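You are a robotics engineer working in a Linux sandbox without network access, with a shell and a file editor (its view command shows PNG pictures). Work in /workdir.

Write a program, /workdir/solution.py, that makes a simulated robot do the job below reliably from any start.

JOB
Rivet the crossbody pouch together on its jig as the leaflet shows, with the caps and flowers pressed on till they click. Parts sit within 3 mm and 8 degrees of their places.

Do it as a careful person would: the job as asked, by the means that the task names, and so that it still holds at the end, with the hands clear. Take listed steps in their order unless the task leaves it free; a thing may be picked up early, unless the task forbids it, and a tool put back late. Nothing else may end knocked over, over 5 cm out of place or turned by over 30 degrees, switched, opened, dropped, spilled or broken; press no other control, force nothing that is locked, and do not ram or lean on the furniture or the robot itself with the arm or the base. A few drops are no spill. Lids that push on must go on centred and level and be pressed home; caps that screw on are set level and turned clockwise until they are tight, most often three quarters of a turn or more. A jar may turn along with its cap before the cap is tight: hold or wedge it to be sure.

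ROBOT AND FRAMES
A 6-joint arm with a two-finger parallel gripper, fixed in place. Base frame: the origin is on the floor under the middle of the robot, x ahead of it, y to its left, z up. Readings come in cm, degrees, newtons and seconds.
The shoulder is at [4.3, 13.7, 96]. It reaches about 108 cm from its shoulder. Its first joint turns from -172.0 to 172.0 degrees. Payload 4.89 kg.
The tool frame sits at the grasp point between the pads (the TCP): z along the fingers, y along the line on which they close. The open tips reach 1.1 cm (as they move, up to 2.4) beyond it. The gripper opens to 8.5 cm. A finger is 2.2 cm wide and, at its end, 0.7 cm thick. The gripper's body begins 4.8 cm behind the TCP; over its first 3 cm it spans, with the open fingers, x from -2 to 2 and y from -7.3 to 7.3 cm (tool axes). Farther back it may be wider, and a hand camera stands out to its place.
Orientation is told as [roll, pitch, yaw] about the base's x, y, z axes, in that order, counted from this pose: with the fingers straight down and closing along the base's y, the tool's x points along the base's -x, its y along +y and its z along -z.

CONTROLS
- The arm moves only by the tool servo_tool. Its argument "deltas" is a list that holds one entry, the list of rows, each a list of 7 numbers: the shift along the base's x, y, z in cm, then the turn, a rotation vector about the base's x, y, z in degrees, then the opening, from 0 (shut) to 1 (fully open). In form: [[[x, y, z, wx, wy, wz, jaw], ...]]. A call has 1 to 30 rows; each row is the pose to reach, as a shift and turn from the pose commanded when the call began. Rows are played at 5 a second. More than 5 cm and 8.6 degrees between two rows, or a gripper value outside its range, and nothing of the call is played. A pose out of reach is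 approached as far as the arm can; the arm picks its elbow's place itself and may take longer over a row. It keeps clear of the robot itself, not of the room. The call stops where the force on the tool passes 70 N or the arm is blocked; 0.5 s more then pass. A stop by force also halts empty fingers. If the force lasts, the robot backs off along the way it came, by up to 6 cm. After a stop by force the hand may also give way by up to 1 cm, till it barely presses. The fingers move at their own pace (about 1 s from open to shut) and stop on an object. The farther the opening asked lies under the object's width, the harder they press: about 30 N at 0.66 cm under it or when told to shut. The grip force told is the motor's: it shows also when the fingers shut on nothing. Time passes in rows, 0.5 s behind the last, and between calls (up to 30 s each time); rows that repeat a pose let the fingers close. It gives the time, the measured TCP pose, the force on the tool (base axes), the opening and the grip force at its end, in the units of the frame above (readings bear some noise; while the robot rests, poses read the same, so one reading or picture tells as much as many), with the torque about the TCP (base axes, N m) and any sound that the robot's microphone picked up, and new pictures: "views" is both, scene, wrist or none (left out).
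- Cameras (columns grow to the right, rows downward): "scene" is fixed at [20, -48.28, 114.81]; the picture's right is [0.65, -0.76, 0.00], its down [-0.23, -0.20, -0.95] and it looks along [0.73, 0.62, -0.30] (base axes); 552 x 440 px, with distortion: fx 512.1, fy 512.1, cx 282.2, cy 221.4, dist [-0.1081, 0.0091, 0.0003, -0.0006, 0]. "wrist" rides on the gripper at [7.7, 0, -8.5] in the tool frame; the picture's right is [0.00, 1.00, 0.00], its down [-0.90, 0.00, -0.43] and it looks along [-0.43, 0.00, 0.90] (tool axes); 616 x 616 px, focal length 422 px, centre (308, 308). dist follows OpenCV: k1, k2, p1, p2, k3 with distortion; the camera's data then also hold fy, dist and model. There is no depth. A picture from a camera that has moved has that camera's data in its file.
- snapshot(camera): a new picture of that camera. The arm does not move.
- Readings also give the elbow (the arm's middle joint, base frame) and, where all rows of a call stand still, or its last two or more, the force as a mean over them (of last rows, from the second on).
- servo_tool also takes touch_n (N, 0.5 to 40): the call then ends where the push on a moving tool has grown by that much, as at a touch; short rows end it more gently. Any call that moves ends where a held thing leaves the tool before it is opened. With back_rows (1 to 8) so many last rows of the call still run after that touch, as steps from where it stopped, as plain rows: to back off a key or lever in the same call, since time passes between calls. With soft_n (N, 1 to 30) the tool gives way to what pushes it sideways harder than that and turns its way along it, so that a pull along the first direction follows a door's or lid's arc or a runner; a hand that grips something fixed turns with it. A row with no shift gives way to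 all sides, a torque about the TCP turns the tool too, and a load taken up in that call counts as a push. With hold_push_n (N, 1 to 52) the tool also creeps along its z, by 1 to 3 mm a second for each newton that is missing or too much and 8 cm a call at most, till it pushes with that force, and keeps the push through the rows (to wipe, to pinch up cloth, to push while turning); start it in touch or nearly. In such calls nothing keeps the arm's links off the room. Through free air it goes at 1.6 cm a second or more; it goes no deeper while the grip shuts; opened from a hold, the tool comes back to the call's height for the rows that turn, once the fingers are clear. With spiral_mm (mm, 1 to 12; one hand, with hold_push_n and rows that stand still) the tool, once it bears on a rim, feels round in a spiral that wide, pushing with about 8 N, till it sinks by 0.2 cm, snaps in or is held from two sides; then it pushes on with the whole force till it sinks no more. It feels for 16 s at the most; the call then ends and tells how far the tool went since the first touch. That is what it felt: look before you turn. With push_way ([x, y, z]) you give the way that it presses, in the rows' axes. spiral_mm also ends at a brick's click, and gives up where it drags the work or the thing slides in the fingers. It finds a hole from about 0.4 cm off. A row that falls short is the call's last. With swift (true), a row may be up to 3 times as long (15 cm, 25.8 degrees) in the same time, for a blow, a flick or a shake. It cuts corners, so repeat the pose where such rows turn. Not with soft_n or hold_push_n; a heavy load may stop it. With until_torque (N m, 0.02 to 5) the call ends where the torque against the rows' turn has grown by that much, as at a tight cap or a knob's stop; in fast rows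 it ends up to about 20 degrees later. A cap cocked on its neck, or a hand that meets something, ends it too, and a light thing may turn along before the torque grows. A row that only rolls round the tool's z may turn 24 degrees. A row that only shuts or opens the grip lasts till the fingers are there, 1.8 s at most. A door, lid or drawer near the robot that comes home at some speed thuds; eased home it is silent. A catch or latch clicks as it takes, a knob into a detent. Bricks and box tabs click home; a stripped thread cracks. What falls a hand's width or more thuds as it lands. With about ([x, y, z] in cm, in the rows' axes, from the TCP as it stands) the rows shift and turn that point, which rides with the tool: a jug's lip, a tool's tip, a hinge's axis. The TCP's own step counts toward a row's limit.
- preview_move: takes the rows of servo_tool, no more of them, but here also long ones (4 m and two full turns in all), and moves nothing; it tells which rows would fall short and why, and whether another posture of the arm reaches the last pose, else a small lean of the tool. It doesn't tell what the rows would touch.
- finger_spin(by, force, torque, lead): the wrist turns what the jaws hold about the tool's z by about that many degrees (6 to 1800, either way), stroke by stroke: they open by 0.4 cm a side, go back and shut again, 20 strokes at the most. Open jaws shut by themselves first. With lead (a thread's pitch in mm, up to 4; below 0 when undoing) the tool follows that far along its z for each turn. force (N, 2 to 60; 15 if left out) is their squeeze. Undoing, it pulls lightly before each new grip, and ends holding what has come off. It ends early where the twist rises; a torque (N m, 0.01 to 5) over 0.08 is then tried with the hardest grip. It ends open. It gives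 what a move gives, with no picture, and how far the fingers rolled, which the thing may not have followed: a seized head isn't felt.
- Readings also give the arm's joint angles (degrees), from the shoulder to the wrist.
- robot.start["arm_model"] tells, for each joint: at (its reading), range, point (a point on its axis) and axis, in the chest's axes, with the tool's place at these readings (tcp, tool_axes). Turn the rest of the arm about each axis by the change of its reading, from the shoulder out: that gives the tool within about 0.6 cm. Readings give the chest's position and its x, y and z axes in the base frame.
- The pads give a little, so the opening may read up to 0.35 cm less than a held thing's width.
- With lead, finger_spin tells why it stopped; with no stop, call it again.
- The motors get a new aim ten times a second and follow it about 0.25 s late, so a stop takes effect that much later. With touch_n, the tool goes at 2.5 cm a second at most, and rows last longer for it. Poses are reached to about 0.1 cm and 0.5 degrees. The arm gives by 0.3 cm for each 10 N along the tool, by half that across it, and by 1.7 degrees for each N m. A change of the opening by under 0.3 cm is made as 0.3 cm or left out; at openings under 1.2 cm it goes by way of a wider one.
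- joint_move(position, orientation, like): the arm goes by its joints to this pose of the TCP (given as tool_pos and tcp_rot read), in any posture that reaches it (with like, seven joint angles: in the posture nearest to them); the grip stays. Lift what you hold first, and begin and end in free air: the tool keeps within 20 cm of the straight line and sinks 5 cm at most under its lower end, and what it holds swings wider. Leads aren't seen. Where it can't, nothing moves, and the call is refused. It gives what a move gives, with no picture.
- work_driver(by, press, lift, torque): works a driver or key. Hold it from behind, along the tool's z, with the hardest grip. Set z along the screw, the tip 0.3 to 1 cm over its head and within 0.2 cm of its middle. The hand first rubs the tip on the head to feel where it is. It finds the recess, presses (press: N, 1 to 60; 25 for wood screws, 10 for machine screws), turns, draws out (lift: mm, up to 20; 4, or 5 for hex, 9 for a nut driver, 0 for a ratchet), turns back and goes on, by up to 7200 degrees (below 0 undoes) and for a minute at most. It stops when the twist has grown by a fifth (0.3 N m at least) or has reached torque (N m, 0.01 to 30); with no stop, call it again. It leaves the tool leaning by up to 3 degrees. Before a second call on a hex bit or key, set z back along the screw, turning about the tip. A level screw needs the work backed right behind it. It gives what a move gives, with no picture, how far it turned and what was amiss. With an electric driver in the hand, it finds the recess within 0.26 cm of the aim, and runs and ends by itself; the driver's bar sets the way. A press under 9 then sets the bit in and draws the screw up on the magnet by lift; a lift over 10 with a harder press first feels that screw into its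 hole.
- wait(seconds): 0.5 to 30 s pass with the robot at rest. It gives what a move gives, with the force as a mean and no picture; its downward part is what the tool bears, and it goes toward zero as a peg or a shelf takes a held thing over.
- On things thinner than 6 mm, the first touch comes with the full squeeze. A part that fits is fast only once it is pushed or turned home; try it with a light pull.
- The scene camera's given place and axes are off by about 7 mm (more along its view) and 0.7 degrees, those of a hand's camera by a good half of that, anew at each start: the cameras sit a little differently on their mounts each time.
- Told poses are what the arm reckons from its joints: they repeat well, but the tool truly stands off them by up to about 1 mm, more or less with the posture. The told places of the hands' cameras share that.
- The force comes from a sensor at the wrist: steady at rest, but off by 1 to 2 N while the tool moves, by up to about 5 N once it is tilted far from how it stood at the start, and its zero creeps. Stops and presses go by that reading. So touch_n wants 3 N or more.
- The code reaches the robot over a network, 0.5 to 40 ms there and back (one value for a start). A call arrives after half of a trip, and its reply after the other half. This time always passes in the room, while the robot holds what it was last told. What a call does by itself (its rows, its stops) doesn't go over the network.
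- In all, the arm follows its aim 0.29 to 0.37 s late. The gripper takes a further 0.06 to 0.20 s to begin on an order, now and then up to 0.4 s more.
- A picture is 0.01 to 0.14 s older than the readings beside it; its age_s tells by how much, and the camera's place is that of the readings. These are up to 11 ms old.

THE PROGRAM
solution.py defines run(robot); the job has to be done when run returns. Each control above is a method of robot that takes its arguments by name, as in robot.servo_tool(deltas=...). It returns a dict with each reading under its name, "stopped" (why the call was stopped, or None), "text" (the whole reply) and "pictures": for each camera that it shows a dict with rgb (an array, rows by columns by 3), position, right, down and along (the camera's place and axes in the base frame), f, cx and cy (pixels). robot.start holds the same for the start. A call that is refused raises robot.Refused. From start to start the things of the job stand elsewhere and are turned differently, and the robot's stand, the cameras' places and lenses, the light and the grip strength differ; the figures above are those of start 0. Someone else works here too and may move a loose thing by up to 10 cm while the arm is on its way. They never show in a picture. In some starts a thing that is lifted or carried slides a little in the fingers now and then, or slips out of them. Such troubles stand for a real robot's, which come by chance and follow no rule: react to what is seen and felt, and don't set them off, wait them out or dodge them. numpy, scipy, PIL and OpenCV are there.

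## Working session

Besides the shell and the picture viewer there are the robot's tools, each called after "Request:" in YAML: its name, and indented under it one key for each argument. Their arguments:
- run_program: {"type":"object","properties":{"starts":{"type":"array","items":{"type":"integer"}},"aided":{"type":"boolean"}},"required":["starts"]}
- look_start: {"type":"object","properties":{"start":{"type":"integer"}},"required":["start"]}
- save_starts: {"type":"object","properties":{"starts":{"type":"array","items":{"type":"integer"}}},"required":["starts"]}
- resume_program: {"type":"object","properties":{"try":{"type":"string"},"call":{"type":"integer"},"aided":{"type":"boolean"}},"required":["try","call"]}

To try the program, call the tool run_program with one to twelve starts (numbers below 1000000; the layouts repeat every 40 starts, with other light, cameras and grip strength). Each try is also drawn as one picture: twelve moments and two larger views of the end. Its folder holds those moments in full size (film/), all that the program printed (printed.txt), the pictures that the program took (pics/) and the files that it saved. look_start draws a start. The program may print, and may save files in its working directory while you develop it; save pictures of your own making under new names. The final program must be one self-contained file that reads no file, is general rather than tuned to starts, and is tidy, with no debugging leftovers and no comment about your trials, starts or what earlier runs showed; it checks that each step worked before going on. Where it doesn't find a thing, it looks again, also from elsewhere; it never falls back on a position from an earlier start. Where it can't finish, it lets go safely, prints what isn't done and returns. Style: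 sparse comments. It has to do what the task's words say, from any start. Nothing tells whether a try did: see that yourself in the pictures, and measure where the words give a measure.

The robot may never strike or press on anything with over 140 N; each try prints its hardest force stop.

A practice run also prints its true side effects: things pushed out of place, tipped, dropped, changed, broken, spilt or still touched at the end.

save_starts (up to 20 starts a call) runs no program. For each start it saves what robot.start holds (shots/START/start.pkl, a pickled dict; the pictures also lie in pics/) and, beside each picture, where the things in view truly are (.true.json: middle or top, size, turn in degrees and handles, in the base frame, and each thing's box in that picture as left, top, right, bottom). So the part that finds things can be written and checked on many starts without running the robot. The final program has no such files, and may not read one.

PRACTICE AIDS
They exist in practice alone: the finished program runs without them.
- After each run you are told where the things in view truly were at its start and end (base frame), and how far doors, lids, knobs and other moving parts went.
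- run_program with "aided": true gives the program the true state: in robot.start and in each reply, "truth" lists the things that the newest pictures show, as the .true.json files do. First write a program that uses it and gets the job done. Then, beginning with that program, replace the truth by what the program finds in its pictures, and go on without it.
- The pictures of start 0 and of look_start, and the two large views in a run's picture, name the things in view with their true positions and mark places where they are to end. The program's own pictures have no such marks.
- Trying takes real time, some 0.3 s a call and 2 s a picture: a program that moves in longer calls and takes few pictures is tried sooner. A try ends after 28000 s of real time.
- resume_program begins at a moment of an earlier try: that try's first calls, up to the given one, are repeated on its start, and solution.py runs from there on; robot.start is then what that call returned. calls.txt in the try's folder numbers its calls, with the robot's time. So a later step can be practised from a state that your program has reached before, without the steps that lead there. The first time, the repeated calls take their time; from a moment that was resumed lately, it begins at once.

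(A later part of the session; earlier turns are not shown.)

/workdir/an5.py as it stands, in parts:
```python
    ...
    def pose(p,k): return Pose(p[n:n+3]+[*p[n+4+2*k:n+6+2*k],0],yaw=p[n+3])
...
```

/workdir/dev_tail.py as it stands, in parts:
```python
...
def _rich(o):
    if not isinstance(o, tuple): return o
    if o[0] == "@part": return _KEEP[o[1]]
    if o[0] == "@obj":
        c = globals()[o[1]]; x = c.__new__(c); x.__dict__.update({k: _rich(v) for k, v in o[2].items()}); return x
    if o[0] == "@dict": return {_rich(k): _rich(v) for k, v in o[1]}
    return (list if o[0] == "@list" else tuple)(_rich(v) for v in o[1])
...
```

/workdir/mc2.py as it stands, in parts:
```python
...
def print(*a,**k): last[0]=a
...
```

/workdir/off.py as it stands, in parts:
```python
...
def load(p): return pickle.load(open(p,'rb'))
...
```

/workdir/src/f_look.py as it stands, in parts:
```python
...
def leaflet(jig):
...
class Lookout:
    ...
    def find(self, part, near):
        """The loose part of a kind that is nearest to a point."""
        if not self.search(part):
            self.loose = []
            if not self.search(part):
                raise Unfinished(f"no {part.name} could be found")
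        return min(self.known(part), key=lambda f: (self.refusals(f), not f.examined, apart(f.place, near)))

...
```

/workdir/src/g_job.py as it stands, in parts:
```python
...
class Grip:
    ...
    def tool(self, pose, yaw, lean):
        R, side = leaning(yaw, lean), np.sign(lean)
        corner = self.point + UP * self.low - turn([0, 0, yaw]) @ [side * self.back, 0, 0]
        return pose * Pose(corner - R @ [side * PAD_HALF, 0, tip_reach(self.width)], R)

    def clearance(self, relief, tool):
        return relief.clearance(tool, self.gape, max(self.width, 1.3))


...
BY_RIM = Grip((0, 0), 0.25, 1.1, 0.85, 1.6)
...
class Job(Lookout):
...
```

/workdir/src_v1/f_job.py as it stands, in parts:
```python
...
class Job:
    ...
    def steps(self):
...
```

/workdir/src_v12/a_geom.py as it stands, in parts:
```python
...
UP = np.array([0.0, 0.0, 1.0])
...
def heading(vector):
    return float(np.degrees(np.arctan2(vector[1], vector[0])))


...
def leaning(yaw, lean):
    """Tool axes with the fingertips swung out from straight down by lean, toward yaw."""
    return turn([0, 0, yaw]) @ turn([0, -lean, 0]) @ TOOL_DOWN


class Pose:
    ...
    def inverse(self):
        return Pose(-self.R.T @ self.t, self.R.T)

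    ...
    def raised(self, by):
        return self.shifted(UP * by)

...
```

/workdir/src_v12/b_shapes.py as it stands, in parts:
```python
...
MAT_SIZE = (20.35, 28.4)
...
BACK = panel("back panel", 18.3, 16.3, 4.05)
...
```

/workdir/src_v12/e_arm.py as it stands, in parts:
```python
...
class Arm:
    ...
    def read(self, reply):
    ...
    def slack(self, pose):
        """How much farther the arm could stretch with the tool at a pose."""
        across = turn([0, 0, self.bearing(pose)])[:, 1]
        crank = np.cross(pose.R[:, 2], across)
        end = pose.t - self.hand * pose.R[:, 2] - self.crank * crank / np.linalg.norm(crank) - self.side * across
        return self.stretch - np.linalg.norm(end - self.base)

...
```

```bash
cd /workdir && cat src/f_look.py src/e_arm.py
```

```text
LEAN = 18.0
CARRY = 2.3


class Step:
    """A part and its seat on the jig. Over the seat, it meets its mate at the height entry and comes
    to rest at the height rest. The mark is a part that shows where the seat truly is."""

    def __init__(self, name, part, seat, entry, rest=0.0, mark=None, mark_at=None):
        self.name, self.part, self.seat, self.entry, self.rest = name, part, seat, entry, rest
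        self.mark, self.mark_at = mark, mark_at
        self.done = False


def leaflet(jig):
    posts = [jig * Pose(socket - UP * SOCKET_DEPTH) for socket in SOCKETS]
    tip = POST.height - SOCKET_DEPTH
    for n, post in enumerate(posts, 1):
        yield Step(f"post {n}", POST, post, SOCKET_DEPTH, 0.0, RING, post.raised(SOCKET_DEPTH))
    for layer, part in enumerate(PANELS):
        yield Step(part.name, part, jig.raised(layer * SHEET), tip - layer * SHEET)
    for name, socket, post, yaw in zip(("left tab", "right tab"), SOCKETS, posts, (90, -90)):
        yield Step(name, TAB, jig * Pose(socket + UP * 2 * SHEET, yaw=yaw), tip - 2 * SHEET, 0.05, POST_TIP, post)
    for n, (socket, post) in enumerate(zip(SOCKETS, posts), 1):
        yield Step(f"cap {n}", CAP, jig * Pose(socket + UP * CAP_SEAT), tip - CAP_SEAT, 0.15, POST_TIP, post)
    pocket = jig.raised(2 * SHEET + FACING)
    for part, stud in STUDS.items():
        yield Step(part.name, part, pocket * Pose(stud), STUD_HEIGHT, 0.1, POCKET_FACE, pocket)


class Lookout:
    """Finds the jig, the trays and the loose parts with the wrist camera."""

    def __init__(self, robot):
        self.arm = Arm(robot)
        picture = robot.start["pictures"]["wrist"]
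        self.told_mount = self.mount = self.arm.tool.inverse() * Pose(picture["position"], self.axes(picture))
        self.balance = np.ones(3)
        self.jig = None
        self.trays, self.tray_homes = {}, {}
        self.loose = []
        self.awkward = []
        self.steps = []

    @property
    def seated(self):
        return [(step.part, step.seat) for step in self.steps if step.done]

    @property
    def mat_level(self):
        return self.jig.t[2] - MAT_UNDER_JIG

    @staticmethod
    def axes(picture):
        return Rotation.from_matrix(np.c_[picture["right"], picture["down"], picture["along"]]).as_matrix()

    def view(self):
        arm = self.arm
        picture = arm.reply["pictures"].get("wrist") or arm.robot.snapshot(camera="wrist")["pictures"]["wrist"]
        tool = Pose(arm.tool.t, self.axes(picture) @ self.told_mount.R.T)
        view = View(picture, tool, self.mount, arm.opening, self.balance)
        log_view(self, view)  #DEV
        return view

    def travel(self, *way, hang=0.3, step=4.0, **options):
        """Rises clear of the work, passes over the given poses and comes down at the last."""
        def clear(pose):
            tip = pose([[x, 0, tip_reach(1.3)] for x in (-PAD_HALF, PAD_HALF)])[:, 2].min()
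            return pose.raised(max(0.0, self.jig.t[2] + CARRY + hang - tip))

        if not self.arm.move(*map(clear, (self.arm.aim, *way)), way[-1], step=step, **options):
            raise Trouble("the arm was stopped on its way")

    def look_at(self, point, height, yaw=0.0, lean=15.0, slope=30.0):
        """A view of a point from height above it, along a line that slopes this far from plumb."""
        R = leaning(yaw, lean)
        camera = point + turn([0, 0, yaw]) @ [-height * np.tan(np.radians(slope)), 0, height]
        self.travel(self.arm.drawn_in(Pose(camera - R @ self.mount.t, R), 0.8), opening=FULL_OPENING, look=True)
        return self.view()

    def locate_jig(self):
        arm = self.arm
        level = max(arm.tool.t[2], arm.base[2] + 8)
        for ahead, left in ((62, 15), (62, -10), (62, 40), (48, 15), (48, -20), (48, 45), (62, 5), (62, 28)):
            arm.move(Pose([arm.base[0] + ahead, left, level], leaning(0, 12)), opening=FULL_OPENING, look=True)
            self.jig = find_jig(self.view())
            if self.jig and self.calibrate():
                self.steps = list(leaflet(self.jig))
                return
        raise Unfinished("the jig was not found")

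    def calibrate(self):
        """Solves for the camera's mount and the jig's pose from the socket rings, seen from several sides."""
        sights = []
        for u, height, yaw, lean, slope in ((6.5, 17, 0, 12, 30), (5, 16, 65, 14, 33), (5, 16, -65, 14, 33),
                                            (6.5, 13, 0, 32, 48), (5, 14, 0, 0, 20)):
            view = self.look_at(self.jig([u, 0, 0]), height, yaw, lean, slope)
            if not sights:
                plate = view.project(self.jig(box(np.arange(2, 12), np.arange(-2.5, 3), (0,))))
                grey = np.array([np.median(view.sample(c, plate)) for c in cv2.split(view.rgb)])
                self.balance = grey.mean() / grey
                view = self.view()
            for pixel in find_rings(view, self.jig.t[2]):
                gaps = [apart(self.jig(s), view.on_plane(pixel, self.jig.t[2])) for s in SOCKETS]
                if min(gaps) < 1.9:
                    sights.append((view, SOCKETS[np.argmin(gaps)], pixel))
        if len(sights) < 14:
            return False

        def solved(x):
            return self.told_mount * Pose(x[:3], turn(x[3:6])), Pose(x[6:9], yaw=x[9])

        def misses(x):
            mount, jig = solved(x)
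            for view, _, _ in sights:
                view.camera = view.tool * mount
            gaps = [(view.on_plane(pixel, jig.t[2]) - jig(socket))[:2] for view, socket, pixel in sights]
            return np.r_[np.concatenate(gaps), 0.02 * x[:6]]

        result = least_squares(misses, np.r_[np.zeros(6), self.jig.t, self.jig.yaw], loss="soft_l1", f_scale=0.03)
        print("calib", len(sights), result.x, result.fun.std(), self.balance)  #DEV
        if np.median(np.abs(result.fun)) > 0.05:
            return False
        self.mount, self.jig = solved(result.x)
        return True

    def wanted(self, part):
        return any(step.part is part and not step.done for step in self.steps)

    def relief(self, things):
        solids = [tray(solid) for tray in self.trays.values() for solid in TRAY_SOLIDS]
        return Relief(self.jig, solids + [pose(piece) for part, pose in things for piece in part.pieces])

    @property
    def things(self):
        return self.seated + [(f.part, f.pose) for f in self.loose]

    @property
    def panels(self):
        return [(part, pose) for part, pose in self.things if part in PANELS]

    def lying_at(self, family, spot, within):
        within = 3 if family is PANELS else within
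        return [f for f in self.loose if f.part in family and apart(f.place, spot) < within]

    def note(self, view):
        """Updates what lies loose from a view. Returns the odd spots in it."""
        relief = self.relief([(part, pose) for part, pose in self.seated if part in PANELS])

        def ground(spot):
            u, v, _ = self.jig.inverse()(spot)
            return float(np.sort(relief(spot + circle(0.7, 0, n=8)))[2]) if -16 < u < 21.5 and abs(v) < 58 else None

        def still_there(f):
            if f.examined or view.sample(view.free, view.project(f.pose(f.part.solid))).min() < 0.99:
                return True
            again = refit(view, f, 0.3)
            return seen_well(again) and apart(again.place, f.place) < 0.3

        self.loose = list(filter(still_there, self.loose))
        found, odd = find_parts(view.without(self.things), ground, self.mat_level)
        odd = [(family, spot) for family, spot in odd if not self.lying_at(family, spot, 0.8)]
        self.loose += [f for f in found if self.wanted(f.part)
                       and not any(g.part is f.part and apart(f.place, g.place) < 1 for g in self.loose)]
        print("note", f"v{_n[0]}", [(f.part.name[:1] + f.part.name.split()[1][:2], *np.round(self.jig.inverse()(f.place)[:2], 1).tolist()) for f in found], "odd", [(fam[0].name, *np.round(self.jig.inverse()(s)[:2], 1).tolist()) for fam, s in odd])  #DEV
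        return odd

    def survey(self, side):
        """Looks over the tray on one side of the jig and measures where it stands."""
        middle = self.trays[side].t if side in self.trays else self.jig([1, 29 * side, -1])
        for _ in range(3):
            view = self.look_at(middle, 22, slope=38)
            greens = view.blobs(view["green"] > 0.04, self.mat_level, 20, 1000)
            mats = [view.on_plane(pixels, self.mat_level) for pixels in greens]
            mats = [spots for spots in mats if self.jig.inverse()(spots.mean(axis=0))[1] * side > 10]
            if not mats:
                break
            centre, size, angle = cv2.minAreaRect(np.float32(np.vstack(mats)[:, :2]))
            middle = np.array([*centre, self.mat_level])
            if np.abs(np.sort(size) - MAT_SIZE).max() < 0.6:
                self.trays[side] = Pose(middle, yaw=wrap(angle + 90 * (size[0] > size[1]), 180)) * Pose((-0.08, 0, 0))
                self.tray_homes.setdefault(side, middle)
                break
            print("NOTRAY", size)  #DEV
            if side in self.trays and apart(middle, self.trays[side].t) < 1.5:
                break
        return self.note(view)

    def examine(self, family, spot):
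        """Looks at a spot from three sides, to tell what lies there and how."""
        self.loose = [f for f in self.loose if f not in self.lying_at(family, spot, 1)]
        height = 20 if family is PANELS else 12
        views = [self.look_at(spot, height, yaw, LEAN, 40).without(self.things) for yaw in (0, 55, -55)]
        strays = find_strays(views, family, list(filter(self.wanted, family)), spot, self.relief(self.panels))
        for found in strays:
            found.examined = True
            self.loose = [f for f in self.loose if f not in self.lying_at([found.part], found.place, 1)] + [found]
        print("EXAMINED", f"v{_n[0]}", family[0].name, self.jig.inverse()(spot), [(found.part.name, self.jig.inverse()(found.pose.t), round(found.pose.slant), round(found.pose.yaw), round(float(found.worth), 2)) for found in strays])  #DEV

    def look_again(self, part, spot):
        """After a mishap with a part, finds out what has changed round a spot."""
        before, side = list(self.loose), self.jig.inverse()(spot)[1]
        if abs(side) > 6 or part in PANELS:
            self.survey(1 if side > 0 else -1)
        odd = self.note(self.look_at(np.r_[spot[:2], self.jig.t[2]], 24 if part in PANELS else 18, slope=36))
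        moved = [(family_of(f.part), f.place) for f in self.loose if f not in before]
        tried = []
        for family, place in sorted(moved + odd, key=lambda pair: apart(pair[1], spot)):
            seen = any(f.examined and f.part in family and apart(f.place, place) < max(f.part.radius, 1)
                       for f in self.loose)
            seen |= any(other is family and apart(place, there) < 1.5 for other, there in tried)
            if apart(place, spot) < 13 and not seen and len(tried) < 4 and (family is not PANELS or part in PANELS):
                tried.append((family, place))
                self.examine(family, place)

    def search(self, part):
        """Looks farther and farther afield until a loose part of this kind is known."""
        home = 1 if part in (BACK, TALL) else -1
        dismissed = []
        for place in (home, (7, 0), (-4, 13), (9, 18), (-4, 36), (9, 38),
                      -home, (-4, -4), (9, -16), (-4, -18), (3, 48)):
            if self.known(part):
                break
            if place in (home, -home):
                odd = self.survey(place)
            else:
                odd = self.note(self.look_at(self.jig([place[0], place[1] * home, -1]), 20, slope=36))
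            for family, spot in odd:
                if part in family and not self.known(part) and all(apart(spot, s) > 1.5 for s in dismissed):
                    dismissed.append(spot)
                    self.examine(family, spot)
        return self.known(part)

    def known(self, part):
        return [f for f in self.loose if f.part is part]

    def find(self, part, near):
        """The loose part of a kind that is nearest to a point."""
        if not self.search(part):
            self.loose = []
            if not self.search(part):
                raise Unfinished(f"no {part.name} could be found")
        return min(self.known(part), key=lambda f: (self.refusals(f), not f.examined, apart(f.place, near)))

    def refusals(self, found):
        return sum(part is found.part and apart(place, found.place) < 0.6 for part, place in self.awkward)


class Unfinished(Exception):
    """The job cannot go on."""


class Trouble(Exception):
    """Something went amiss that another attempt may put right."""


class Arm:
    """Moves the tool through poses and keeps the newest readings."""

    def __init__(self, robot):
        self.robot, self.clicks, self.held_width = robot, 0, None
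        self.read(robot.start)
        self.aim, self.jaw = self.tool, min(self.opening, FULL_OPENING)
        model = robot.start["arm_model"]
        points = np.array(model["point"]) + robot.start["chest position"]
        across, tool_z = np.array(model["axis"][1]), self.tool.R[:, 2]

        def gap(a, b):
            return np.linalg.norm(np.cross(a - b, across))

        self.base = points[0]
        self.stretch = gap(points[3], points[1]) + gap(points[4], points[3])
        self.hand = np.dot(self.tool.t - points[5], tool_z)
        wrist = self.tool.t - self.hand * tool_z
        self.side, self.crank = np.dot(wrist - self.base, across), gap(wrist, points[4])

    def read(self, reply):
        self.reply = reply
        rotation = Rotation.from_euler("xyz", reply["tcp_rot"], degrees=True)
        self.tool = Pose(reply["tool_pos"], rotation.as_matrix() @ TOOL_DOWN)
        self.opening = reply["gripper_width"]
        self.force = np.array(reply.get("mean force", reply["contact_force"]), float)
        self.clicks += any(line.startswith("heard") and ("snap" in line or "click" in line)
                           for line in reply["text"].splitlines())

    def bearing(self, pose):
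        """Direction of the arm's plane with the tool at a pose."""
        wrist = pose.t - self.hand * pose.R[:, 2] - self.base
        return heading(wrist) - np.degrees(np.arcsin(np.clip(self.side / np.hypot(*wrist[:2]), -1, 1)))

    def slack(self, pose):
        """How much farther the arm could stretch with the tool at a pose."""
        across = turn([0, 0, self.bearing(pose)])[:, 1]
        crank = np.cross(pose.R[:, 2], across)
        end = pose.t - self.hand * pose.R[:, 2] - self.crank * crank / np.linalg.norm(crank) - self.side * across
        return self.stretch - np.linalg.norm(end - self.base)

    def wrist_turn(self, pose):
        return wrap(heading(pose.R[:, 1]) - 90 - self.bearing(pose))

    def reaches(self, pose, slack=0.4):
        return self.slack(pose) > slack and abs(self.wrist_turn(pose)) < 171

    def drawn_in(self, pose, slack):
        while self.slack(pose) < slack:
            pose = pose.shifted(turn([0, 0, self.bearing(pose)]) @ [-0.1, 0, 0])
        return pose

    def between(self, a, b, step):
        """Poses from a to b, turning the way round that the wrist allows."""
        swing = self.wrist_turn(b) + self.bearing(b) - self.wrist_turn(a) - self.bearing(a)
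        rest = turn_of(turn([0, 0, -swing]) @ b.R @ a.R.T)
        count = int(np.ceil(max(np.linalg.norm(b.t - a.t) / step, (abs(swing) + np.linalg.norm(rest)) / 7.5, 1e-3)))
        return [self.drawn_in(Pose(a.t + (b.t - a.t) * s, turn([0, 0, swing * s]) @ turn(rest * s) @ a.R), 0.05)
                for s in np.arange(1, count + 1) / count]

    def play(self, poses, opening=None, look=False, **options):
        """Plays poses as rows. Returns whether the last one was reached without a stop."""
        self.jaw = self.jaw if opening is None else opening
        for first in range(0, len(poses), 28):
            rows = np.round([[*(p.t - self.aim.t), *turn_of(p.R @ self.aim.R.T), self.jaw / FULL_OPENING]
                             for p in poses[first:first + 28]], 2)
            views = "wrist" if look and first + 28 >= len(poses) else "none"
            self.read(self.robot.servo_tool(deltas=[rows.tolist()], views=views, **options))
            log_call(self, None)  #DEV
            stopped = self.reply["stopped"] or "out of reach" in self.reply["text"]
            aim = Pose(self.aim.t + rows[-1, :3], turn(rows[-1, 3:6]) @ self.aim.R)
            self.aim = self.tool if stopped or "hold_push_n" in options else aim
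            if self.held_width and self.opening < self.held_width - 0.3:
                self.held_width = None
                raise Trouble("the part left the fingers")
            if stopped:
                return False
        return True

    def move(self, *way, step=4.0, **options):
        poses = []
        for pose in way:
            poses += self.between(poses[-1] if poses else self.aim, pose, step)
        reached = self.play(poses + poses[-1:], **options)
        if reached and np.linalg.norm(self.tool.t - self.aim.t) < 0.15:
            drift = turn(0.25 * turn_of(self.tool.R @ self.aim.R.T))
            self.aim = Pose(self.aim.t + 0.25 * (self.tool.t - self.aim.t), drift @ self.aim.R)
        return reached

    def settle(self, pose, points, within):
        """Comes to a pose afresh until these points, which ride with the tool, read as in place."""
        for attempt in range(7):
            miss = self.tool(points) - pose(points)
            if np.hypot(miss[:, 0], miss[:, 1]).max() < within * (1 + attempt / 8) and np.abs(miss[:, 2]).max() < 0.2:
                return
            aside = pose.shifted(turn([0, 0, 100 * attempt]) @ [0.2, 0.15, 0.1])
            if np.ptp(miss, axis=0).max() > within / 2:
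                aside = aside.turned(turn([0, 0, 1.5 * (-1) ** attempt]), aside.t)
            self.move(aside, aside, pose, step=1.0)

    def grip(self, opening):
        self.held_width = None
        self.play([self.aim] * 3, opening)
```

```bash
cd /workdir && cat dev_tail.py; grep -n "NOGRIP\|SWEEP\|swept\|TROUBLE\|RESCUE\|EXAM\|examine" runs/052_start70/log.txt | head -30; sed -n '/NOGRIP/,/SWEEP/p' runs/052_start70/log.txt | cut -c1-200 | head -60
```

```text
import pickle as _pk, os as _os
np.set_printoptions(precision=2, suppress=True, linewidth=200)
_n = [0]
import builtins as _bi
def print(*a, **k):
    if _os.path.exists("/workdir/src") and "OFFLINE" in globals(): return _bi.print(*a, **k)
    with open("log.txt", "a") as f: _bi.print(*a, file=f)
    if str(a[0]).startswith(("Not done", "Done", "NO ")): _bi.print(*a)
_calls = [0]
def log_view(job, view):
    _n[0] += 1
    pic = {k: v for k, v in view.picture.items() if k != "rgb"}
    ok, png = cv2.imencode(".png", np.asarray(view.picture["rgb"]))
    _pk.dump(dict(pic=pic, png=png, tool=(view.tool.t, view.tool.R), mount=(job.mount.t, job.mount.R), opening=view.opening,
                  balance=job.balance, jig=job.jig and (job.jig.t, job.jig.R), seated=[(p.name, q.t, q.R) for p, q in job.seated],
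                  state=_flat({k: v for k, v in vars(job).items() if k != "arm"})), open(f"v{_n[0]:03d}.pkl", "wb"))
def log_call(arm, pose):
    r = arm.reply
    extra = [l for l in r["text"].split("\n") if not l.startswith(("time", "tool_pos", "tcp_rot", "contact_f", "mean f", "moment", "gripper_w", "grasp_f", "joint a", "elbow", "joints allow", "chest", "pictures"))]
    if extra:
        print("   !", r["time"], [e[:110] for e in extra], arm.force)
def log_fit(tag, f, ref):
    print(f"{tag} v{_n[0]} {f.part.name}", f.pose.t, "d", f.pose(f.part.centre) - ref(f.part.centre), turn_of(f.pose.R @ ref.R.T), f.shares[:3], f.counts[:3])


import base64 as _b64, io as _io
_KEEP = {p.name: p for p in (POST, CAP, TAB, YELLOW, PINK, BACK, TALL, SHORT, RING, POST_TIP, POCKET_FACE)}
def _flat(o):
    if isinstance(o, Part): return ("@part", o.name)
    if isinstance(o, (Pose, Fit)) or type(o).__name__ in ("Arm", "Step", "Grip"): return ("@obj", type(o).__name__, {k: _flat(v) for k, v in vars(o).items() if k not in ("robot", "reply")})
    if isinstance(o, View): return None
    if isinstance(o, dict): return ("@dict", [(_flat(k), _flat(v)) for k, v in o.items()])
    if isinstance(o, (list, tuple)): return ("@" + type(o).__name__, [_flat(v) for v in o])
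    return o
def _rich(o):
    if not isinstance(o, tuple): return o
    if o[0] == "@part": return _KEEP[o[1]]
    if o[0] == "@obj":
        c = globals()[o[1]]; x = c.__new__(c); x.__dict__.update({k: _rich(v) for k, v in o[2].items()}); return x
    if o[0] == "@dict": return {_rich(k): _rich(v) for k, v in o[1]}
    return (list if o[0] == "@list" else tuple)(_rich(v) for v in o[1])
class _Counting:
    def __init__(self, robot): self._r = robot
    def __getattr__(self, k):
        f = getattr(self._r, k)
        if k in ("start", "Refused"): return f
        def g(**kw):
            _calls[0] += 1
            return f(**kw)
        return g
def log_state(job):
    _pk.dump(dict(state=_flat(vars(job)), calls=_calls[0], n=_n[0]), open(f"state{_calls[0]:03d}.pkl", "wb"))
    print(f"== step {len(job.seated)} call {_calls[0]} t {job.arm.reply['time']}")
def resume_job(robot):
    d = _pk.loads(_b64.b64decode(RESUME)); job = Job.__new__(Job); job.__dict__.update(_rich(d["state"]))
    Job.locate_jig = lambda self: None; job.arm.robot = robot; job.arm.read(robot.start); _calls[0] = d["calls"]; _n[0] = d["n"]
    return job
_run = run
def run(robot):
    _run(_Counting(robot))
_rj = resume_job
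def resume_job(robot):
    job = _rj(robot); job.__dict__.setdefault("awkward", []); job.tried = collections.Counter(); done = [s.done for s in job.steps]; job.steps = list(leaflet(job.jig))
    for s, d in zip(job.steps, done): s.done = d
    return job
72:NOGRIP back panel [ 1.23 35.84 -0.68] 0.08175772452093727
75:EXAMINED v36 back panel [ 1.24 35.83 -0.68] [('back panel', array([-6.87, 35.4 , -0.92]), 0, 3, 2.9)]
77:NOGRIP back panel [ 1.23 35.83 -0.68] 0.12372690153730508
80:EXAMINED v41 back panel [ 1.27 35.81 -0.7 ] [('back panel', array([-6.86, 35.39, -0.91]), 0, 3, 2.9)]
82:NOGRIP back panel [ 1.24 35.81 -0.67] 0.10335658706875081
83:SWEEP [-3.49 -0.19 -0.  ] [ 2.8  14.28  1.78]
84:  swept [-0.65 14.07  1.76] [ 0.4 -0.1  0. ] 0.52
NOGRIP back panel [ 1.23 35.84 -0.68] 0.08175772452093727
note v32 [('bpa', 1.2, 35.8)] odd []
note v33 [] odd []
EXAMINED v36 back panel [ 1.24 35.83 -0.68] [('back panel', array([-6.87, 35.4 , -0.92]), 0, 3, 2.9)]
== step 6 call 73 t 160.8
NOGRIP back panel [ 1.23 35.83 -0.68] 0.12372690153730508
note v37 [('bpa', 1.3, 35.8)] odd []
note v38 [] odd []
EXAMINED v41 back panel [ 1.27 35.81 -0.7 ] [('back panel', array([-6.86, 35.39, -0.91]), 0, 3, 2.9)]
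== step 6 call 78 t 176.2
NOGRIP back panel [ 1.24 35.81 -0.67] 0.10335658706875081
SWEEP [-3.49 -0.19 -0.  ] [ 2.8  14.28  1.78]
```

```bash
cd /workdir && cat > /tmp/r2.py <<'E'
exec(open('off.py').read())
for st in ('073','078'):
    j=Job.__new__(Job); j.__dict__.update(_rich(load(f'runs/052_start70/state{st}.pkl')['state']))
    j.steps=list(leaflet(j.jig))
    for s in j.steps[:6]: s.done=True
    print(st,[(f.part.name,f.examined,j.jig.inverse()(f.place)) for f in j.loose], j.awkward)
    found=j.find(BACK,j.steps[6].seat.t); j.loose.remove(found)
    self=j
    side = 1 if self.jig.inverse()(found.place)[1] > 0 else -1
    print(self.trays[side].t, self.trays[side].yaw, self.tray_homes)
    rim = self.trays[side] * Pose((0, -side * (MAT_SIZE[1] / 2 + 0.4), 0))
    outside = -side * rim.inverse()(found.place)[1]
    handle = found.pose(found.part.centre)
    print(outside, self.arm.slack(Pose(handle + UP, leaning(heading(handle - self.arm.base), 40))))
    relief = self.relief(self.things + [(found.part, found.pose)])
    tools = [BY_RIM.tool(rim * Pose((x, 0, 0)), 0, 1) for x in (0, -1.5, 1.5, -3, 3, -4.5, 4.5, -6, -7.5)]
    print([(round(BY_RIM.clearance(relief,t),2), round(self.arm.slack(t),1), round(self.arm.slack(t.raised(3)),1)) for t in tools])
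E
python /tmp/r2.py
```

```text
073 [('short pocket', False, array([  6.214, -36.03 ,  -0.73 ])), ('pink flower', False, array([  9.837, -17.297,  -0.18 ])), ('yellow flower', False, array([ 10.116, -23.29 ,  -0.18 ])), ('strap tab', False, array([ -4.743, -32.588,  -0.581])), ('strap tab', False, array([ -4.402, -39.556,  -0.58 ])), ('rivet cap', False, array([  1.894, -16.899,  -0.43 ])), ('rivet cap', False, array([  2.105, -21.094,  -0.43 ])), ('rivet cap', False, array([  2.307, -25.285,  -0.43 ])), ('rivet cap', False, array([  6.091, -16.693,  -0.43 ])), ('rivet cap', False, array([  6.302, -20.882,  -0.43 ])), ('rivet cap', False, array([  6.52 , -25.077,  -0.43 ])), ('tall pocket', False, array([ 2.144, 21.869, -0.662])), ('back panel', True, array([ 1.233, 35.834, -0.678]))] [(<__main__.Part object at 0x7f484b10dae0>, array([86.507, 62.374, 75.774]))]
[87.314 55.407 75.575] 3.0853800773620605 {-1: array([87.15 , -2.167, 75.575]), 1: array([87.392, 55.422, 75.575])}
-21.596072698092946 -2.9961394073011434
[(-0.54, np.float64(1.2), np.float64(0.9)), (-0.54, np.float64(2.6), np.float64(2.3)), (0.25, np.float64(-0.2), np.float64(-0.5)), (-0.55, np.float64(3.9), np.float64(3.7)), (0.25, np.float64(-1.6), np.float64(-1.9)), (-0.55, np.float64(5.3), np.float64(5.0)), (0.25, np.float64(-3.0), np.float64(-3.3)), (-0.54, np.float64(6.7), np.float64(6.4)), (-0.54, np.float64(8.1), np.float64(7.8))]
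078 [('short pocket', False, array([  6.214, -36.03 ,  -0.73 ])), ('pink flower', False, array([  9.837, -17.297,  -0.18 ])), ('yellow flower', False, array([ 10.116, -23.29 ,  -0.18 ])), ('strap tab', False, array([ -4.743, -32.588,  -0.581])), ('strap tab', False, array([ -4.402, -39.556,  -0.58 ])), ('rivet cap', False, array([  1.894, -16.899,  -0.43 ])), ('rivet cap', False, array([  2.105, -21.094,  -0.43 ])), ('rivet cap', False, array([  2.307, -25.285,  -0.43 ])), ('rivet cap', False, array([  6.091, -16.693,  -0.43 ])), ('rivet cap', False, array([  6.302, -20.882,  -0.43 ])), ('rivet cap', False, array([  6.52 , -25.077,  -0.43 ])), ('tall pocket', False, array([ 2.144, 21.869, -0.662])), ('back panel', True, array([ 1.236, 35.814, -0.667]))] [(<__main__.Part object at 0x7f484b10dae0>, array([86.507, 62.374, 75.774])), (<__main__.Part object at 0x7f484b10dae0>, array([86.507, 62.37 , 75.777]))]
[87.337 55.398 75.575] 3.155401706695557 {-1: array([87.15 , -2.167, 75.575]), 1: array([87.392, 55.422, 75.575])}
-21.58733665561258 -2.987324651421062
[(0.25, np.float64(1.2), np.float64(0.9)), (0.25, np.float64(2.5), np.float64(2.2)), (0.25, np.float64(-0.2), np.float64(-0.5)), (0.25, np.float64(3.9), np.float64(3.6)), (0.25, np.float64(-1.6), np.float64(-1.9)), (0.25, np.float64(5.3), np.float64(5.0)), (0.25, np.float64(-3.0), np.float64(-3.3)), (0.25, np.float64(6.7), np.float64(6.4)), (0.25, np.float64(8.0), np.float64(7.7))]
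```

```bash
cd /workdir && cat src/b_shapes.py && sed -n 1,80p src/a_geom.py
```

```text
# Shapes are unions of convex point sets. The jig's x runs from its near sockets to the far ones.

def circle(radius, z, centre=(0, 0), n=24):
    a = np.linspace(0, 2 * np.pi, n, endpoint=False)
    return np.c_[centre[0] + radius * np.cos(a), centre[1] + radius * np.sin(a), np.full(n, z)]


def lathe(profile, centre=(0, 0)):
    return np.vstack([circle(r, z, centre) for r, z in profile])


def box(xs, ys, zs):
    return np.array(list(itertools.product(xs, ys, zs)), float)


def prism(outline, *heights):
    return np.vstack([np.c_[outline[:, :2], np.full(len(outline), z)] for z in heights])


def rounded(x0, x1, half, near, far):
    """Outline of a rectangle whose near and far corners are rounded by these radii."""
    a = np.radians(np.linspace(0, 90, 7))
    side = np.vstack([np.c_[x0 + near * (1 - np.cos(a)), half - near * (1 - np.sin(a))],
                      np.c_[x1 - far * (1 - np.cos(a)), half - far * (1 - np.sin(a))]])
    return np.vstack([side, side * [1, -1]])


class Edge:
    """An outline across which a colour measure drops. With through, it is seen through a hole."""

    def __init__(self, measure, pieces, cover=(), through=False):
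        self.measure, self.pieces, self.cover, self.through = measure, list(pieces), list(cover), through


class Part:
    def __init__(self, name, edges, centre, radius, height):
        self.name, self.edges = name, edges
        self.centre, self.radius, self.height = np.array(centre, float), radius, height
        self.pieces = self.proud = [piece for edge in edges for piece in edge.pieces]
        self.solid = np.vstack([piece for edge in edges for piece in edge.pieces + edge.cover])
        self.holes = np.zeros((1, 3))
        self.middle = self.centre

    def squashed(self, ratio, yaw):
        """The part turned by yaw, and then squashed along y."""
        shape = turn([0, 0, yaw]).T * [1, ratio, 1]
        edges = [Edge(e.measure, [p @ shape for p in e.pieces], [p @ shape for p in e.cover]) for e in self.edges]
        return Part(self.name, edges, self.centre, self.radius, self.height)


SOCKETS = [np.array([u, v, 0.0]) for u in (13.5, 9.5, 0.0) for v in (4.4, -4.4)]
SOCKET_DEPTH = 0.3
RING_RADIUS = 0.78
SHEET = 0.23
CAP_SEAT = 0.77
MAT_UNDER_JIG = 0.88
TABLE_UNDER_JIG = 1.38
REST_CENTRE = np.array([13.5, 7.6, 0.5])
JIG_SOLIDS = [box((-2.8, 20.2), (-9.9, 9.9), (0,))] + [solid * [1, side, 1] for side in (1, -1) for solid in (
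    box((11.8, 15.2), (5.35, 9.85), (0.5,)), box((11.8, 15.2), (5.35, 6.3), (0.85,)))]
MAT_SIZE = (20.35, 28.4)
TRAY_SOLIDS = [box((-11, 11), (-15, 15), (0,))] + [solid * [side, side, 1] for side in (1, -1) for solid in (
    box((10.15, 11), (-15, 15), (0.8,)), box((-11, 11), (14.15, 15), (0.8,)))]

RING = Part("socket ring", [Edge("rust", [circle(0.86, 0, n=36)]), Edge("-rust", [circle(0.72, 0, n=36)])],
            (0, 0, 0), 0.9, 0)
POST_HEAD = lathe([(0.45, 0.0), (0.605, 0.13), (0.605, 0.24)])
POST_STEM = lathe([(0.247, 0.23), (0.247, 1.45), (0.147, 1.66)])
POST = Part("rivet post", [Edge("yellow", [POST_HEAD, POST_STEM])], (0, 0, 0.8), 0.6, 1.66)
POST_END = lathe([(0.247, 1.0), (0.247, 1.45), (0.147, 1.66)])
POST_TIP = Part("post's tip", [Edge("yellow", [POST_END], [circle(0.3, 0.95)])], (0, 0, 1.4), 0.25, 1.66)
CAP_BODY = lathe([(0.54, 0.0), (0.58, 0.17), (0.58, 0.75), (0.53, 0.82), (0.33, 0.9), (0.1, 0.95)])
CAP = Part("rivet cap", [Edge("yellow", [CAP_BODY])], (0, 0, 0.45), 0.6, 0.95)

PETALS = [lathe([(0.535, 0.4), (0.535, 0.81)], c) for c in circle(1.045, 0, n=12)[1::2]]
BUTTON = lathe([(0.58, 0.81), (0.58, 1.1)])
HUB = lathe([(0.72, 0.0), (0.72, 0.4)])
FLOWER_BODY = PETALS + [lathe([(0.95, 0.4), (0.95, 0.81)])]
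YELLOW = Part("yellow flower", [Edge("yellow", FLOWER_BODY, [BUTTON, HUB])], (0, 0, 0.7), 1.55, 1.17)
PINK = Part("pink flower", [Edge("pink", FLOWER_BODY, [BUTTON, HUB])], (0, 0, 0.7), 1.55, 1.17)
STUDS = {YELLOW: np.array([4.7, -1.9, SHEET]), PINK: np.array([2.9, 1.6, SHEET])}
STUD_HEIGHT = 0.55
FACING = 0.06

# A tab's x runs from its hole to its ring.
TAB_STRAP = prism(rounded(-0.83, 3.3, 0.89, 0.2, 0.0), 0, SHEET)
TAB_FOLD = np.vstack([box((2.85 - half, 2.85 + half), (-0.89, 0.89), (z,))
                      for half, z in ((0.48, 0.0), (0.48, 0.7), (0.39, 0.91), (0.18, 1.0))])
RING_PATH = np.array([(2.85, 1.25, 0.5)] + [(3.48 + 1.27 * np.sin(a), 1.25 * np.cos(a), 0.5)
                                           for a in np.linspace(0, np.pi, 9)] + [(2.85, -1.25, 0.5)])
RING_WIRE = 0.185 * np.vstack([circle(np.cos(a), np.sin(a), n=8) for a in np.radians([-75, -35, 0, 35, 75])])
TAB_RING = [np.vstack([a + RING_WIRE, b + RING_WIRE])
            for a, b in zip(RING_PATH, np.roll(RING_PATH, -1, axis=0))]
TAB_HOLE = [circle(0.35, 0), circle(0.35, SHEET)]
TAB = Part("strap tab", [Edge("-light", [TAB_STRAP, TAB_FOLD], TAB_RING[:-1]),
                         Edge("yellow", TAB_RING[:-1], [TAB_FOLD, TAB_RING[-1]]),
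                         Edge("light", TAB_HOLE, through=True)], (2.05, 0, 0.3), 3.0, 1.05)


def panel(name, length, knob, corner):
    holes = [s for s in SOCKETS if s[0] < length]
    knob_body = lathe([(0.75, SHEET), (0.79, 0.45), (0.79, 1.16), (0.65, 1.34)], (knob, 0))
    bores = [[circle(0.34, 0, h), circle(0.34, SHEET, h)] for h in holes]
    face = prism(rounded(0.11, length - 1.01, 4.19, 0.0, max(corner - 1.0, 0.0)), SHEET)
    rim = prism(rounded(-0.9, length, 5.2, 0.8, corner), 0, SHEET)
    edges = [Edge("white", [face], [knob_body] + [b[1] for b in bores]), Edge("-light", [rim], [knob_body]),
             Edge("tan", [knob_body])] + [Edge("light", b, [face], through=True) for b in bores]
    part = Part(name, edges, (knob, 0, 0.7), 0.8, 1.33)
    part.length, part.holes, part.proud, part.middle = length, np.array(holes), [knob_body], face.mean(axis=0)
    return part


BACK = panel("back panel", 18.3, 16.3, 4.05)
TALL = panel("tall pocket", 14.5, 12.1, 0.0)
SHORT = panel("short pocket", 10.5, 8.1, 0.0)
PANELS = [BACK, TALL, SHORT]
POCKET_FACE = Part("pocket's face", SHORT.edges[:1], SHORT.middle, 0, 0)
FAMILIES = (PANELS, [PINK], [YELLOW], [POST, CAP, TAB])


def family_of(part):
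    return next(family for family in FAMILIES if part in family)


FULL_OPENING = 8.5
PAD_HALF = 1.1


def tip_reach(opening):
    """How far the fingertips stand beyond the tool's centre point."""
    return float(np.sqrt(5.7 ** 2 - (opening / 2 - 0.65) ** 2) - 3.3)


def finger_shapes(opening):
    y, z = opening / 2, tip_reach(opening)
    pad = box((-PAD_HALF, PAD_HALF), (y, y + 0.65), (z - 3.8, z))
    back = np.vstack([box((-0.8, 0.8), (y + 0.3, y + 1.35), (z - 0.55,)),
                      box((-0.8, 0.8), (y + 0.3, y + 1.7), (z - 3.8,))])
    links = np.vstack([box((-1.3, 1.3), (y + 0.1, y + 1.6), (z - 3.8,)), box((-0.8, 0.8), (y + 3.4,), (z - 3.8,)),
                       box((-2.0, 2.0), (0.3, 7.3), (-6.5,))])
    return [piece * [1, side, 1] for piece in (pad, back, links) for side in (1, -1)]


@functools.lru_cache(None)
def finger_points(opening):
    """Points spread over the edges and faces of the fingers."""
    shares = np.linspace(0, 1, 9)[:, None]
    return np.vstack([a + shares * (b - a)
                      for piece in finger_shapes(opening) for a, b in itertools.combinations(piece, 2)])


class Relief:
    """A height map of the bench round the jig."""

    def __init__(self, jig, solids):
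        self.corner = jig.t[:2] - (40, 80)
        heights = np.full((1600, 800), jig.t[2] - TABLE_UNDER_JIG, np.float32)
        for solid in sorted(solids + [jig(s) for s in JIG_SOLIDS], key=lambda s: s[:, 2].max()):
            cv2.fillConvexPoly(heights, cv2.convexHull(self.cells(solid)), float(solid[:, 2].max()))
        self.heights = cv2.dilate(heights, np.ones((3, 3)))

    def cells(self, points):
        return np.int32(np.clip(np.round((points[..., :2] - self.corner) * 10), 0, (799, 1599)))

    def __call__(self, points):
        cells = self.cells(points)
        return self.heights[cells[..., 1], cells[..., 0]]

    def clearance(self, tool, *openings):
        points = tool(np.vstack([finger_points(opening) for opening in openings]))
        return float(np.min(points[:, 2] - self(points)))


"""Rivets the crossbody pouch together on its jig, in the leaflet's order. Units: cm, degrees, N."""
import collections
import contextlib
import copy
import functools
import itertools

import cv2
import numpy as np
from scipy.optimize import least_squares
from scipy.spatial.transform import Rotation

UP = np.array([0.0, 0.0, 1.0])
TOOL_DOWN = np.diag([-1.0, 1.0, -1.0])


def turn(vector):
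    return Rotation.from_rotvec(np.array(vector, float), degrees=True).as_matrix()


def turn_of(matrix):
    return Rotation.from_matrix(matrix).as_rotvec(degrees=True)


def wrap(angle, period=360.0):
    return (angle + period / 2) % period - period / 2


def heading(vector):
    return float(np.degrees(np.arctan2(vector[1], vector[0])))


def apart(a, b):
    return float(np.hypot(a[0] - b[0], a[1] - b[1]))


def leaning(yaw, lean):
    """Tool axes with the fingertips swung out from straight down by lean, toward yaw."""
    return turn([0, 0, yaw]) @ turn([0, -lean, 0]) @ TOOL_DOWN


class Pose:
    def __init__(self, t=(0, 0, 0), R=None, yaw=0.0):
        self.t = np.array(t, float)
        self.R = turn([0, 0, yaw]) if R is None else R

    def __call__(self, points):
        return np.asarray(points, float) @ self.R.T + self.t

    def __mul__(self, other):
        return Pose(self(other.t), self.R @ other.R)

    def inverse(self):
        return Pose(-self.R.T @ self.t, self.R.T)

    def shifted(self, by):
        return Pose(self.t + by, self.R)

    def raised(self, by):
        return self.shifted(UP * by)

    def turned(self, R, about):
        return Pose(R @ (self.t - about) + about, R @ self.R)

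    def angle_to(self, other):
        return float(np.linalg.norm(turn_of(self.R @ other.R.T)))

    @property
    def yaw(self):
        return heading(self.R[:, 0])

    @property
    def slant(self):
        return float(np.degrees(np.arccos(np.clip(self.R[2, 2], -1, 1))))
```

```bash
cd /workdir && grep -n "RESCUE\|TROUBLE\|NOGRIP\|DRAG\|dragged\|touched\|EXAMINED\|^grip rivet cap" runs/052_start110/log.txt | cut -c1-260; grep -h "RESCUE" runs/0[3-5]*/log.txt | awk '{print $2,$3,$4,$5,$6,$7,$8,$9,$10}' | sort | uniq -c | sort -rn | head -70
```

```text
9:TROUBLE post 1 the part left the fingers v18 [ 4.6  -3.77  5.42] 0.0
12:EXAMINED v22 rivet post [-0.54 -8.93  0.8 ] [('rivet post', array([-0.51, -8.91, -0.04]), 0, 0, 2.53)]
46:TROUBLE post 4 the rivet post is not where it was v32 [ -2.34 -21.33   5.16] 2.08
92:NOGRIP back panel [ 1.32 35.84 -0.67] 0.1610704578236612
95:EXAMINED v51 back panel [ 1.34 35.84 -0.67] [('back panel', array([-6.77, 35.43, -0.91]), 0, 3, 2.95)]
97:NOGRIP back panel [ 1.33 35.86 -0.66] 0.13319627527327166
156:TROUBLE right tab the part left the fingers v70 [12.81 -7.34  5.14] 0.0
160:EXAMINED v75 rivet post [ 8.83 -6.57  0.3 ] [('strap tab', array([ 8.38, -4.58,  0.9 ]), 15, -82, 2.04)]
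163:RESCUE strap tab (1.05, 0.45, 0.0) 0.0 90 18.0 0 to [-7.5  18.37  2.02]
167:EXAMINED v81 rivet post [-7.37 19.15 -0.58] [('strap tab', array([-7.49, 21.21, -0.9 ]), 0, -87, 2.86)]
186:grip rivet cap 1.2 36.7 [0.   0.04 0.02] [-0.62 -0.85  0.  ] 67.8
197:grip rivet cap 1.2 37.1 [-0.   -0.    0.02] [-0.89 -0.98 -0.4 ] 78.0
208:grip rivet cap 1.2 37.0 [0.   0.02 0.03] [-0.86 -0.96 -0.25] 68.5
219:grip rivet cap 1.2 37.1 [ 0.03 -0.    0.  ] [-1.07 -1.01 -0.33] 78.5
230:grip rivet cap 1.2 37.3 [ 0.02 -0.05  0.04] [-1.03 -0.65 -0.46] 78.3
232:TROUBLE cap 5 the part left the fingers v94 [  2.07 -16.04   5.14] 0.0
236:EXAMINED v99 rivet post [  9.61 -19.83  -0.43] [('rivet cap', array([  9.6 , -19.88,  -0.93]), 0, 0, 2.55)]
238:RESCUE rivet cap (1.18, 0.45, 0.0) 0.15 60 38 0 to [ -5.59 -20.07   2.06]
239:grip rivet cap 0.0 26.5 [-0.03 -0.01  0.01] [-0.59 -0.04 -0.89] 61.0
240:TROUBLE cap 5 the fingers missed the rivet cap v99 [  9.04 -20.81   2.02] 2.27
244:EXAMINED v104 rivet post [ 10.1  -19.35  -0.43] [('rivet cap', array([ 10.07, -19.39,  -0.9 ]), 0, 0, 2.62)]
246:RESCUE rivet cap (1.2, 1.5, np.float64(0.63)) 0.3 60 18.0 0 to [ -5.61 -21.69   2.15]
247:grip rivet cap 0.0 26.9 [ 0.01 -0.01  0.15] [-0.69 -0.08  1.46] 49.4
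248:TROUBLE cap 5 the fingers missed the rivet cap v104 [  9.48 -20.42   2.17] 2.2
252:EXAMINED v109 rivet post [ 10.1  -19.35  -0.43] [('rivet cap', array([ 10.11, -19.38,  -0.91]), 0, 0, 2.67)]
254:RESCUE rivet cap (1.2, 1.5, np.float64(0.63)) 0.3 -120 -18.0 0 to [ -3.34 -19.97   2.15]
255:grip rivet cap 0.0 26.8 [ 0.04 -0.05  0.15] [-0.49 -0.16  0.89] 49.0
256:TROUBLE cap 5 the fingers missed the rivet cap v109 [  9.55 -20.44   2.17] 1.6
260:EXAMINED v114 rivet post [ 10.2  -19.28  -0.43] [('rivet cap', array([ 10.19, -19.34,  -0.91]), 0, 0, 2.66)]
262:NOGRIP rivet cap [ 10.19 -19.34  -0.46] 0.00019566882699051852
263:DRAG [-0.87 -0.5   0.  ] [95.56  7.16 78.8 ]
265:  touched [ 0.04 -0.01  0.04] [-0.8  0.2  0. ]
266:  dragged [-1.84 -1.08  0.06] [1.6 1.4 4. ]
269:EXAMINED v119 rivet post [  8.63 -20.15  -0.43] [('rivet cap', array([  8.58, -20.23,  -0.93]), 0, 0, 2.69)]
274:grip rivet cap 1.2 37.3 [-0.11 -0.03 -0.16] [-0.98 -0.52  2.16] 34.7
286:grip rivet cap 1.2 37.1 [-0.09 -0.06 -0.19] [-1.13 -0.9  -0.26] 67.5
     22 rivet cap (1.18, 0.0, 0.0) 0.0 180 -52 97
     18 rivet post (1.18, 0.0, 0.0) 0.0 180 -52 97
      8 strap tab (1.05, 0.45, 0.0) 0.0 90 18.0 0
      6 rivet post 1.2 0.0 0 18.0 0 to [
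      6 rivet post (0.48, 0.45, 0.0) 0.0 180 1 0
      6 rivet cap (1.2, 0.35, 0.0) 0.0 -180 18.0 0
      5 rivet post (0.48, 0.5, 0.0) 0.3 90 -30 0
      4 rivet post 1.2 0.0 -180 18.0 0 to [
      3 rivet post 1.18 0.0 180 -52 97 to [
      3 rivet cap (1.3, 0.35, 0.0) 0.0 -150 18.0 0
      3 pink flower (2.15, -0.3, 0.0) 0.0 180 -60 108
      3 back panel (1.58, 0.45, 0.0) 0.0 0 18.0 0
      2 yellow flower (2.15, 0.95, 0.0) 0.0 0 18.0 0
      2 rivet post (1.2, 0.7, 0.0) 0.0 -180 18.0 0
      2 rivet post (0.48, 0.5, 0.0) 0.3 -90 -30 0
      2 rivet cap (1.0, 0.35, 0.0) 0.0 -90 18.0 0
      1 yellow flower (3.1, 1.1, np.float64(0.1)) 0.3 120 -8 0
      1 yellow flower (3.0, 1.1, 0.0) 0.0 -180 18.0 0
      1 yellow flower (2.9, 1.1, 0.0) 0.0 -90 1 0
      1 yellow flower (2.9, 0.7, np.float64(0.54)) 0.0 -90 30 0
      1 yellow flower (2.9, 0.7, np.float64(0.25)) 0.15 -90 18.0 0
      1 yellow flower (2.15, 0.95, 0.0) 0.15 -120 -42 0
      1 yellow flower (2.15, 0.95, 0.0) 0.0 60 28 0
      1 yellow flower (2.15, 0.95, 0.0) 0.0 60 18.0 0
      1 yellow flower (2.15, 0.95, 0.0) 0.0 0 38 0
      1 yellow flower (2.15, 0.95, 0.0) 0.0 0 28 0
      1 yellow flower (2.15, -0.3, 0.0) 0.0 180 -60 108
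      1 tall pocket (1.58, 0.45, 0.0) 0.0 0 18.0 0
      1 strap tab 2.85 0.0 180 18.0 0 to [-6.38
      1 strap tab 2.85 0.0 0 18.0 0 to [-5.35
      1 strap tab 1.05 0.0 90 18.0 0 to [-4.41
      1 strap tab 1.05 0.0 90 18.0 0 to [-4.17
      1 strap tab 1.05 0.0 90 18.0 0 to [-3.77
      1 strap tab 1.05 0.0 -90 18.0 0 to [-3.88
      1 strap tab 1.05 0.0 -90 18.0 0 to [-3.48
      1 strap tab (2.85, 0.45, 0.0) 0.0 0 18.0 0
      1 short pocket 1.58 0.0 0 18.0 0 to [
      1 short pocket (1.58, 0.45, 0.0) 0.0 0 18.0 0
      1 rivet post 1.2 0.15 0 18.0 0 to [
      1 rivet post (1.8, 0.35, np.float64(0.03)) 0.0 105 1 0
      1 rivet post (1.2, 1.85, 0.0) 0.0 0 8 0
      1 rivet post (1.2, 0.7, 0.0) 0.0 15 18.0 0
      1 rivet post (1.2, 0.35, np.float64(0.03)) 0.3 165 30 0
      1 rivet post (1.2, 0.35, 0.0) 0.15 -180 18.0 0
      1 rivet post (1.2, 0.35, 0.0) 0.0 -180 18.0 0
      1 rivet post (1.18, 0.0, 0.0) 0.0 180 -52 73.73688599376435
      1 rivet post (0.48, 0.5, 0.0) 0.3 -90 -42 0
      1 rivet post (0.48, 0.5, 0.0) 0.15 90 -30 0
      1 rivet post (0.48, 0.5, 0.0) 0.15 120 -42 0
      1 rivet post (0.48, 0.5, 0.0) 0.15 -90 -42 0
      1 rivet post (0.48, 0.5, 0.0) 0.15 -90 -30 0
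      1 rivet post (0.48, 0.5, 0.0) 0.0 90 -42 0
      1 rivet cap 1.18 0.3 -150 8 0 to [
      1 rivet cap 1.18 0.0 180 -52 97 to [
      1 rivet cap (1.3, 1.85, 0.0) 0.0 -30 1 0
      1 rivet cap (1.3, 0.35, 0.0) 0.0 30 30 0
      1 rivet cap (1.3, 0.35, 0.0) 0.0 -150 30 0
      1 rivet cap (1.3, 0.35, 0.0) 0.0 -135 1 0
      1 rivet cap (1.2, 1.85, np.float64(0.35)) 0.0 -90 -8 0
      1 rivet cap (1.2, 1.85, np.float64(0.33)) 0.0 -180 18.0 0
      1 rivet cap (1.2, 1.85, np.float64(0.14)) 0.0 -180 1 0
      1 rivet cap (1.2, 1.85, 0.0) 0.0 165 1 0
      1 rivet cap (1.2, 1.5, np.float64(0.63)) 0.3 60 18.0 0
      1 rivet cap (1.2, 1.5, np.float64(0.63)) 0.3 -120 -18.0 0
      1 rivet cap (1.2, 1.5, np.float64(0.6)) 0.3 0 30 0
      1 rivet cap (1.2, 1.5, np.float64(0.6)) 0.3 -180 -30 0
      1 rivet cap (1.2, 1.1, np.float64(0.16)) 0.0 -90 1 0
      1 rivet cap (1.2, 1.1, 0.0) 0.0 -180 1 0
      1 rivet cap (1.2, 0.7, np.float64(0.12)) 0.0 15 1 0
      1 rivet cap (1.2, 0.7, np.float64(0.12)) 0.0 -30 1 0
```

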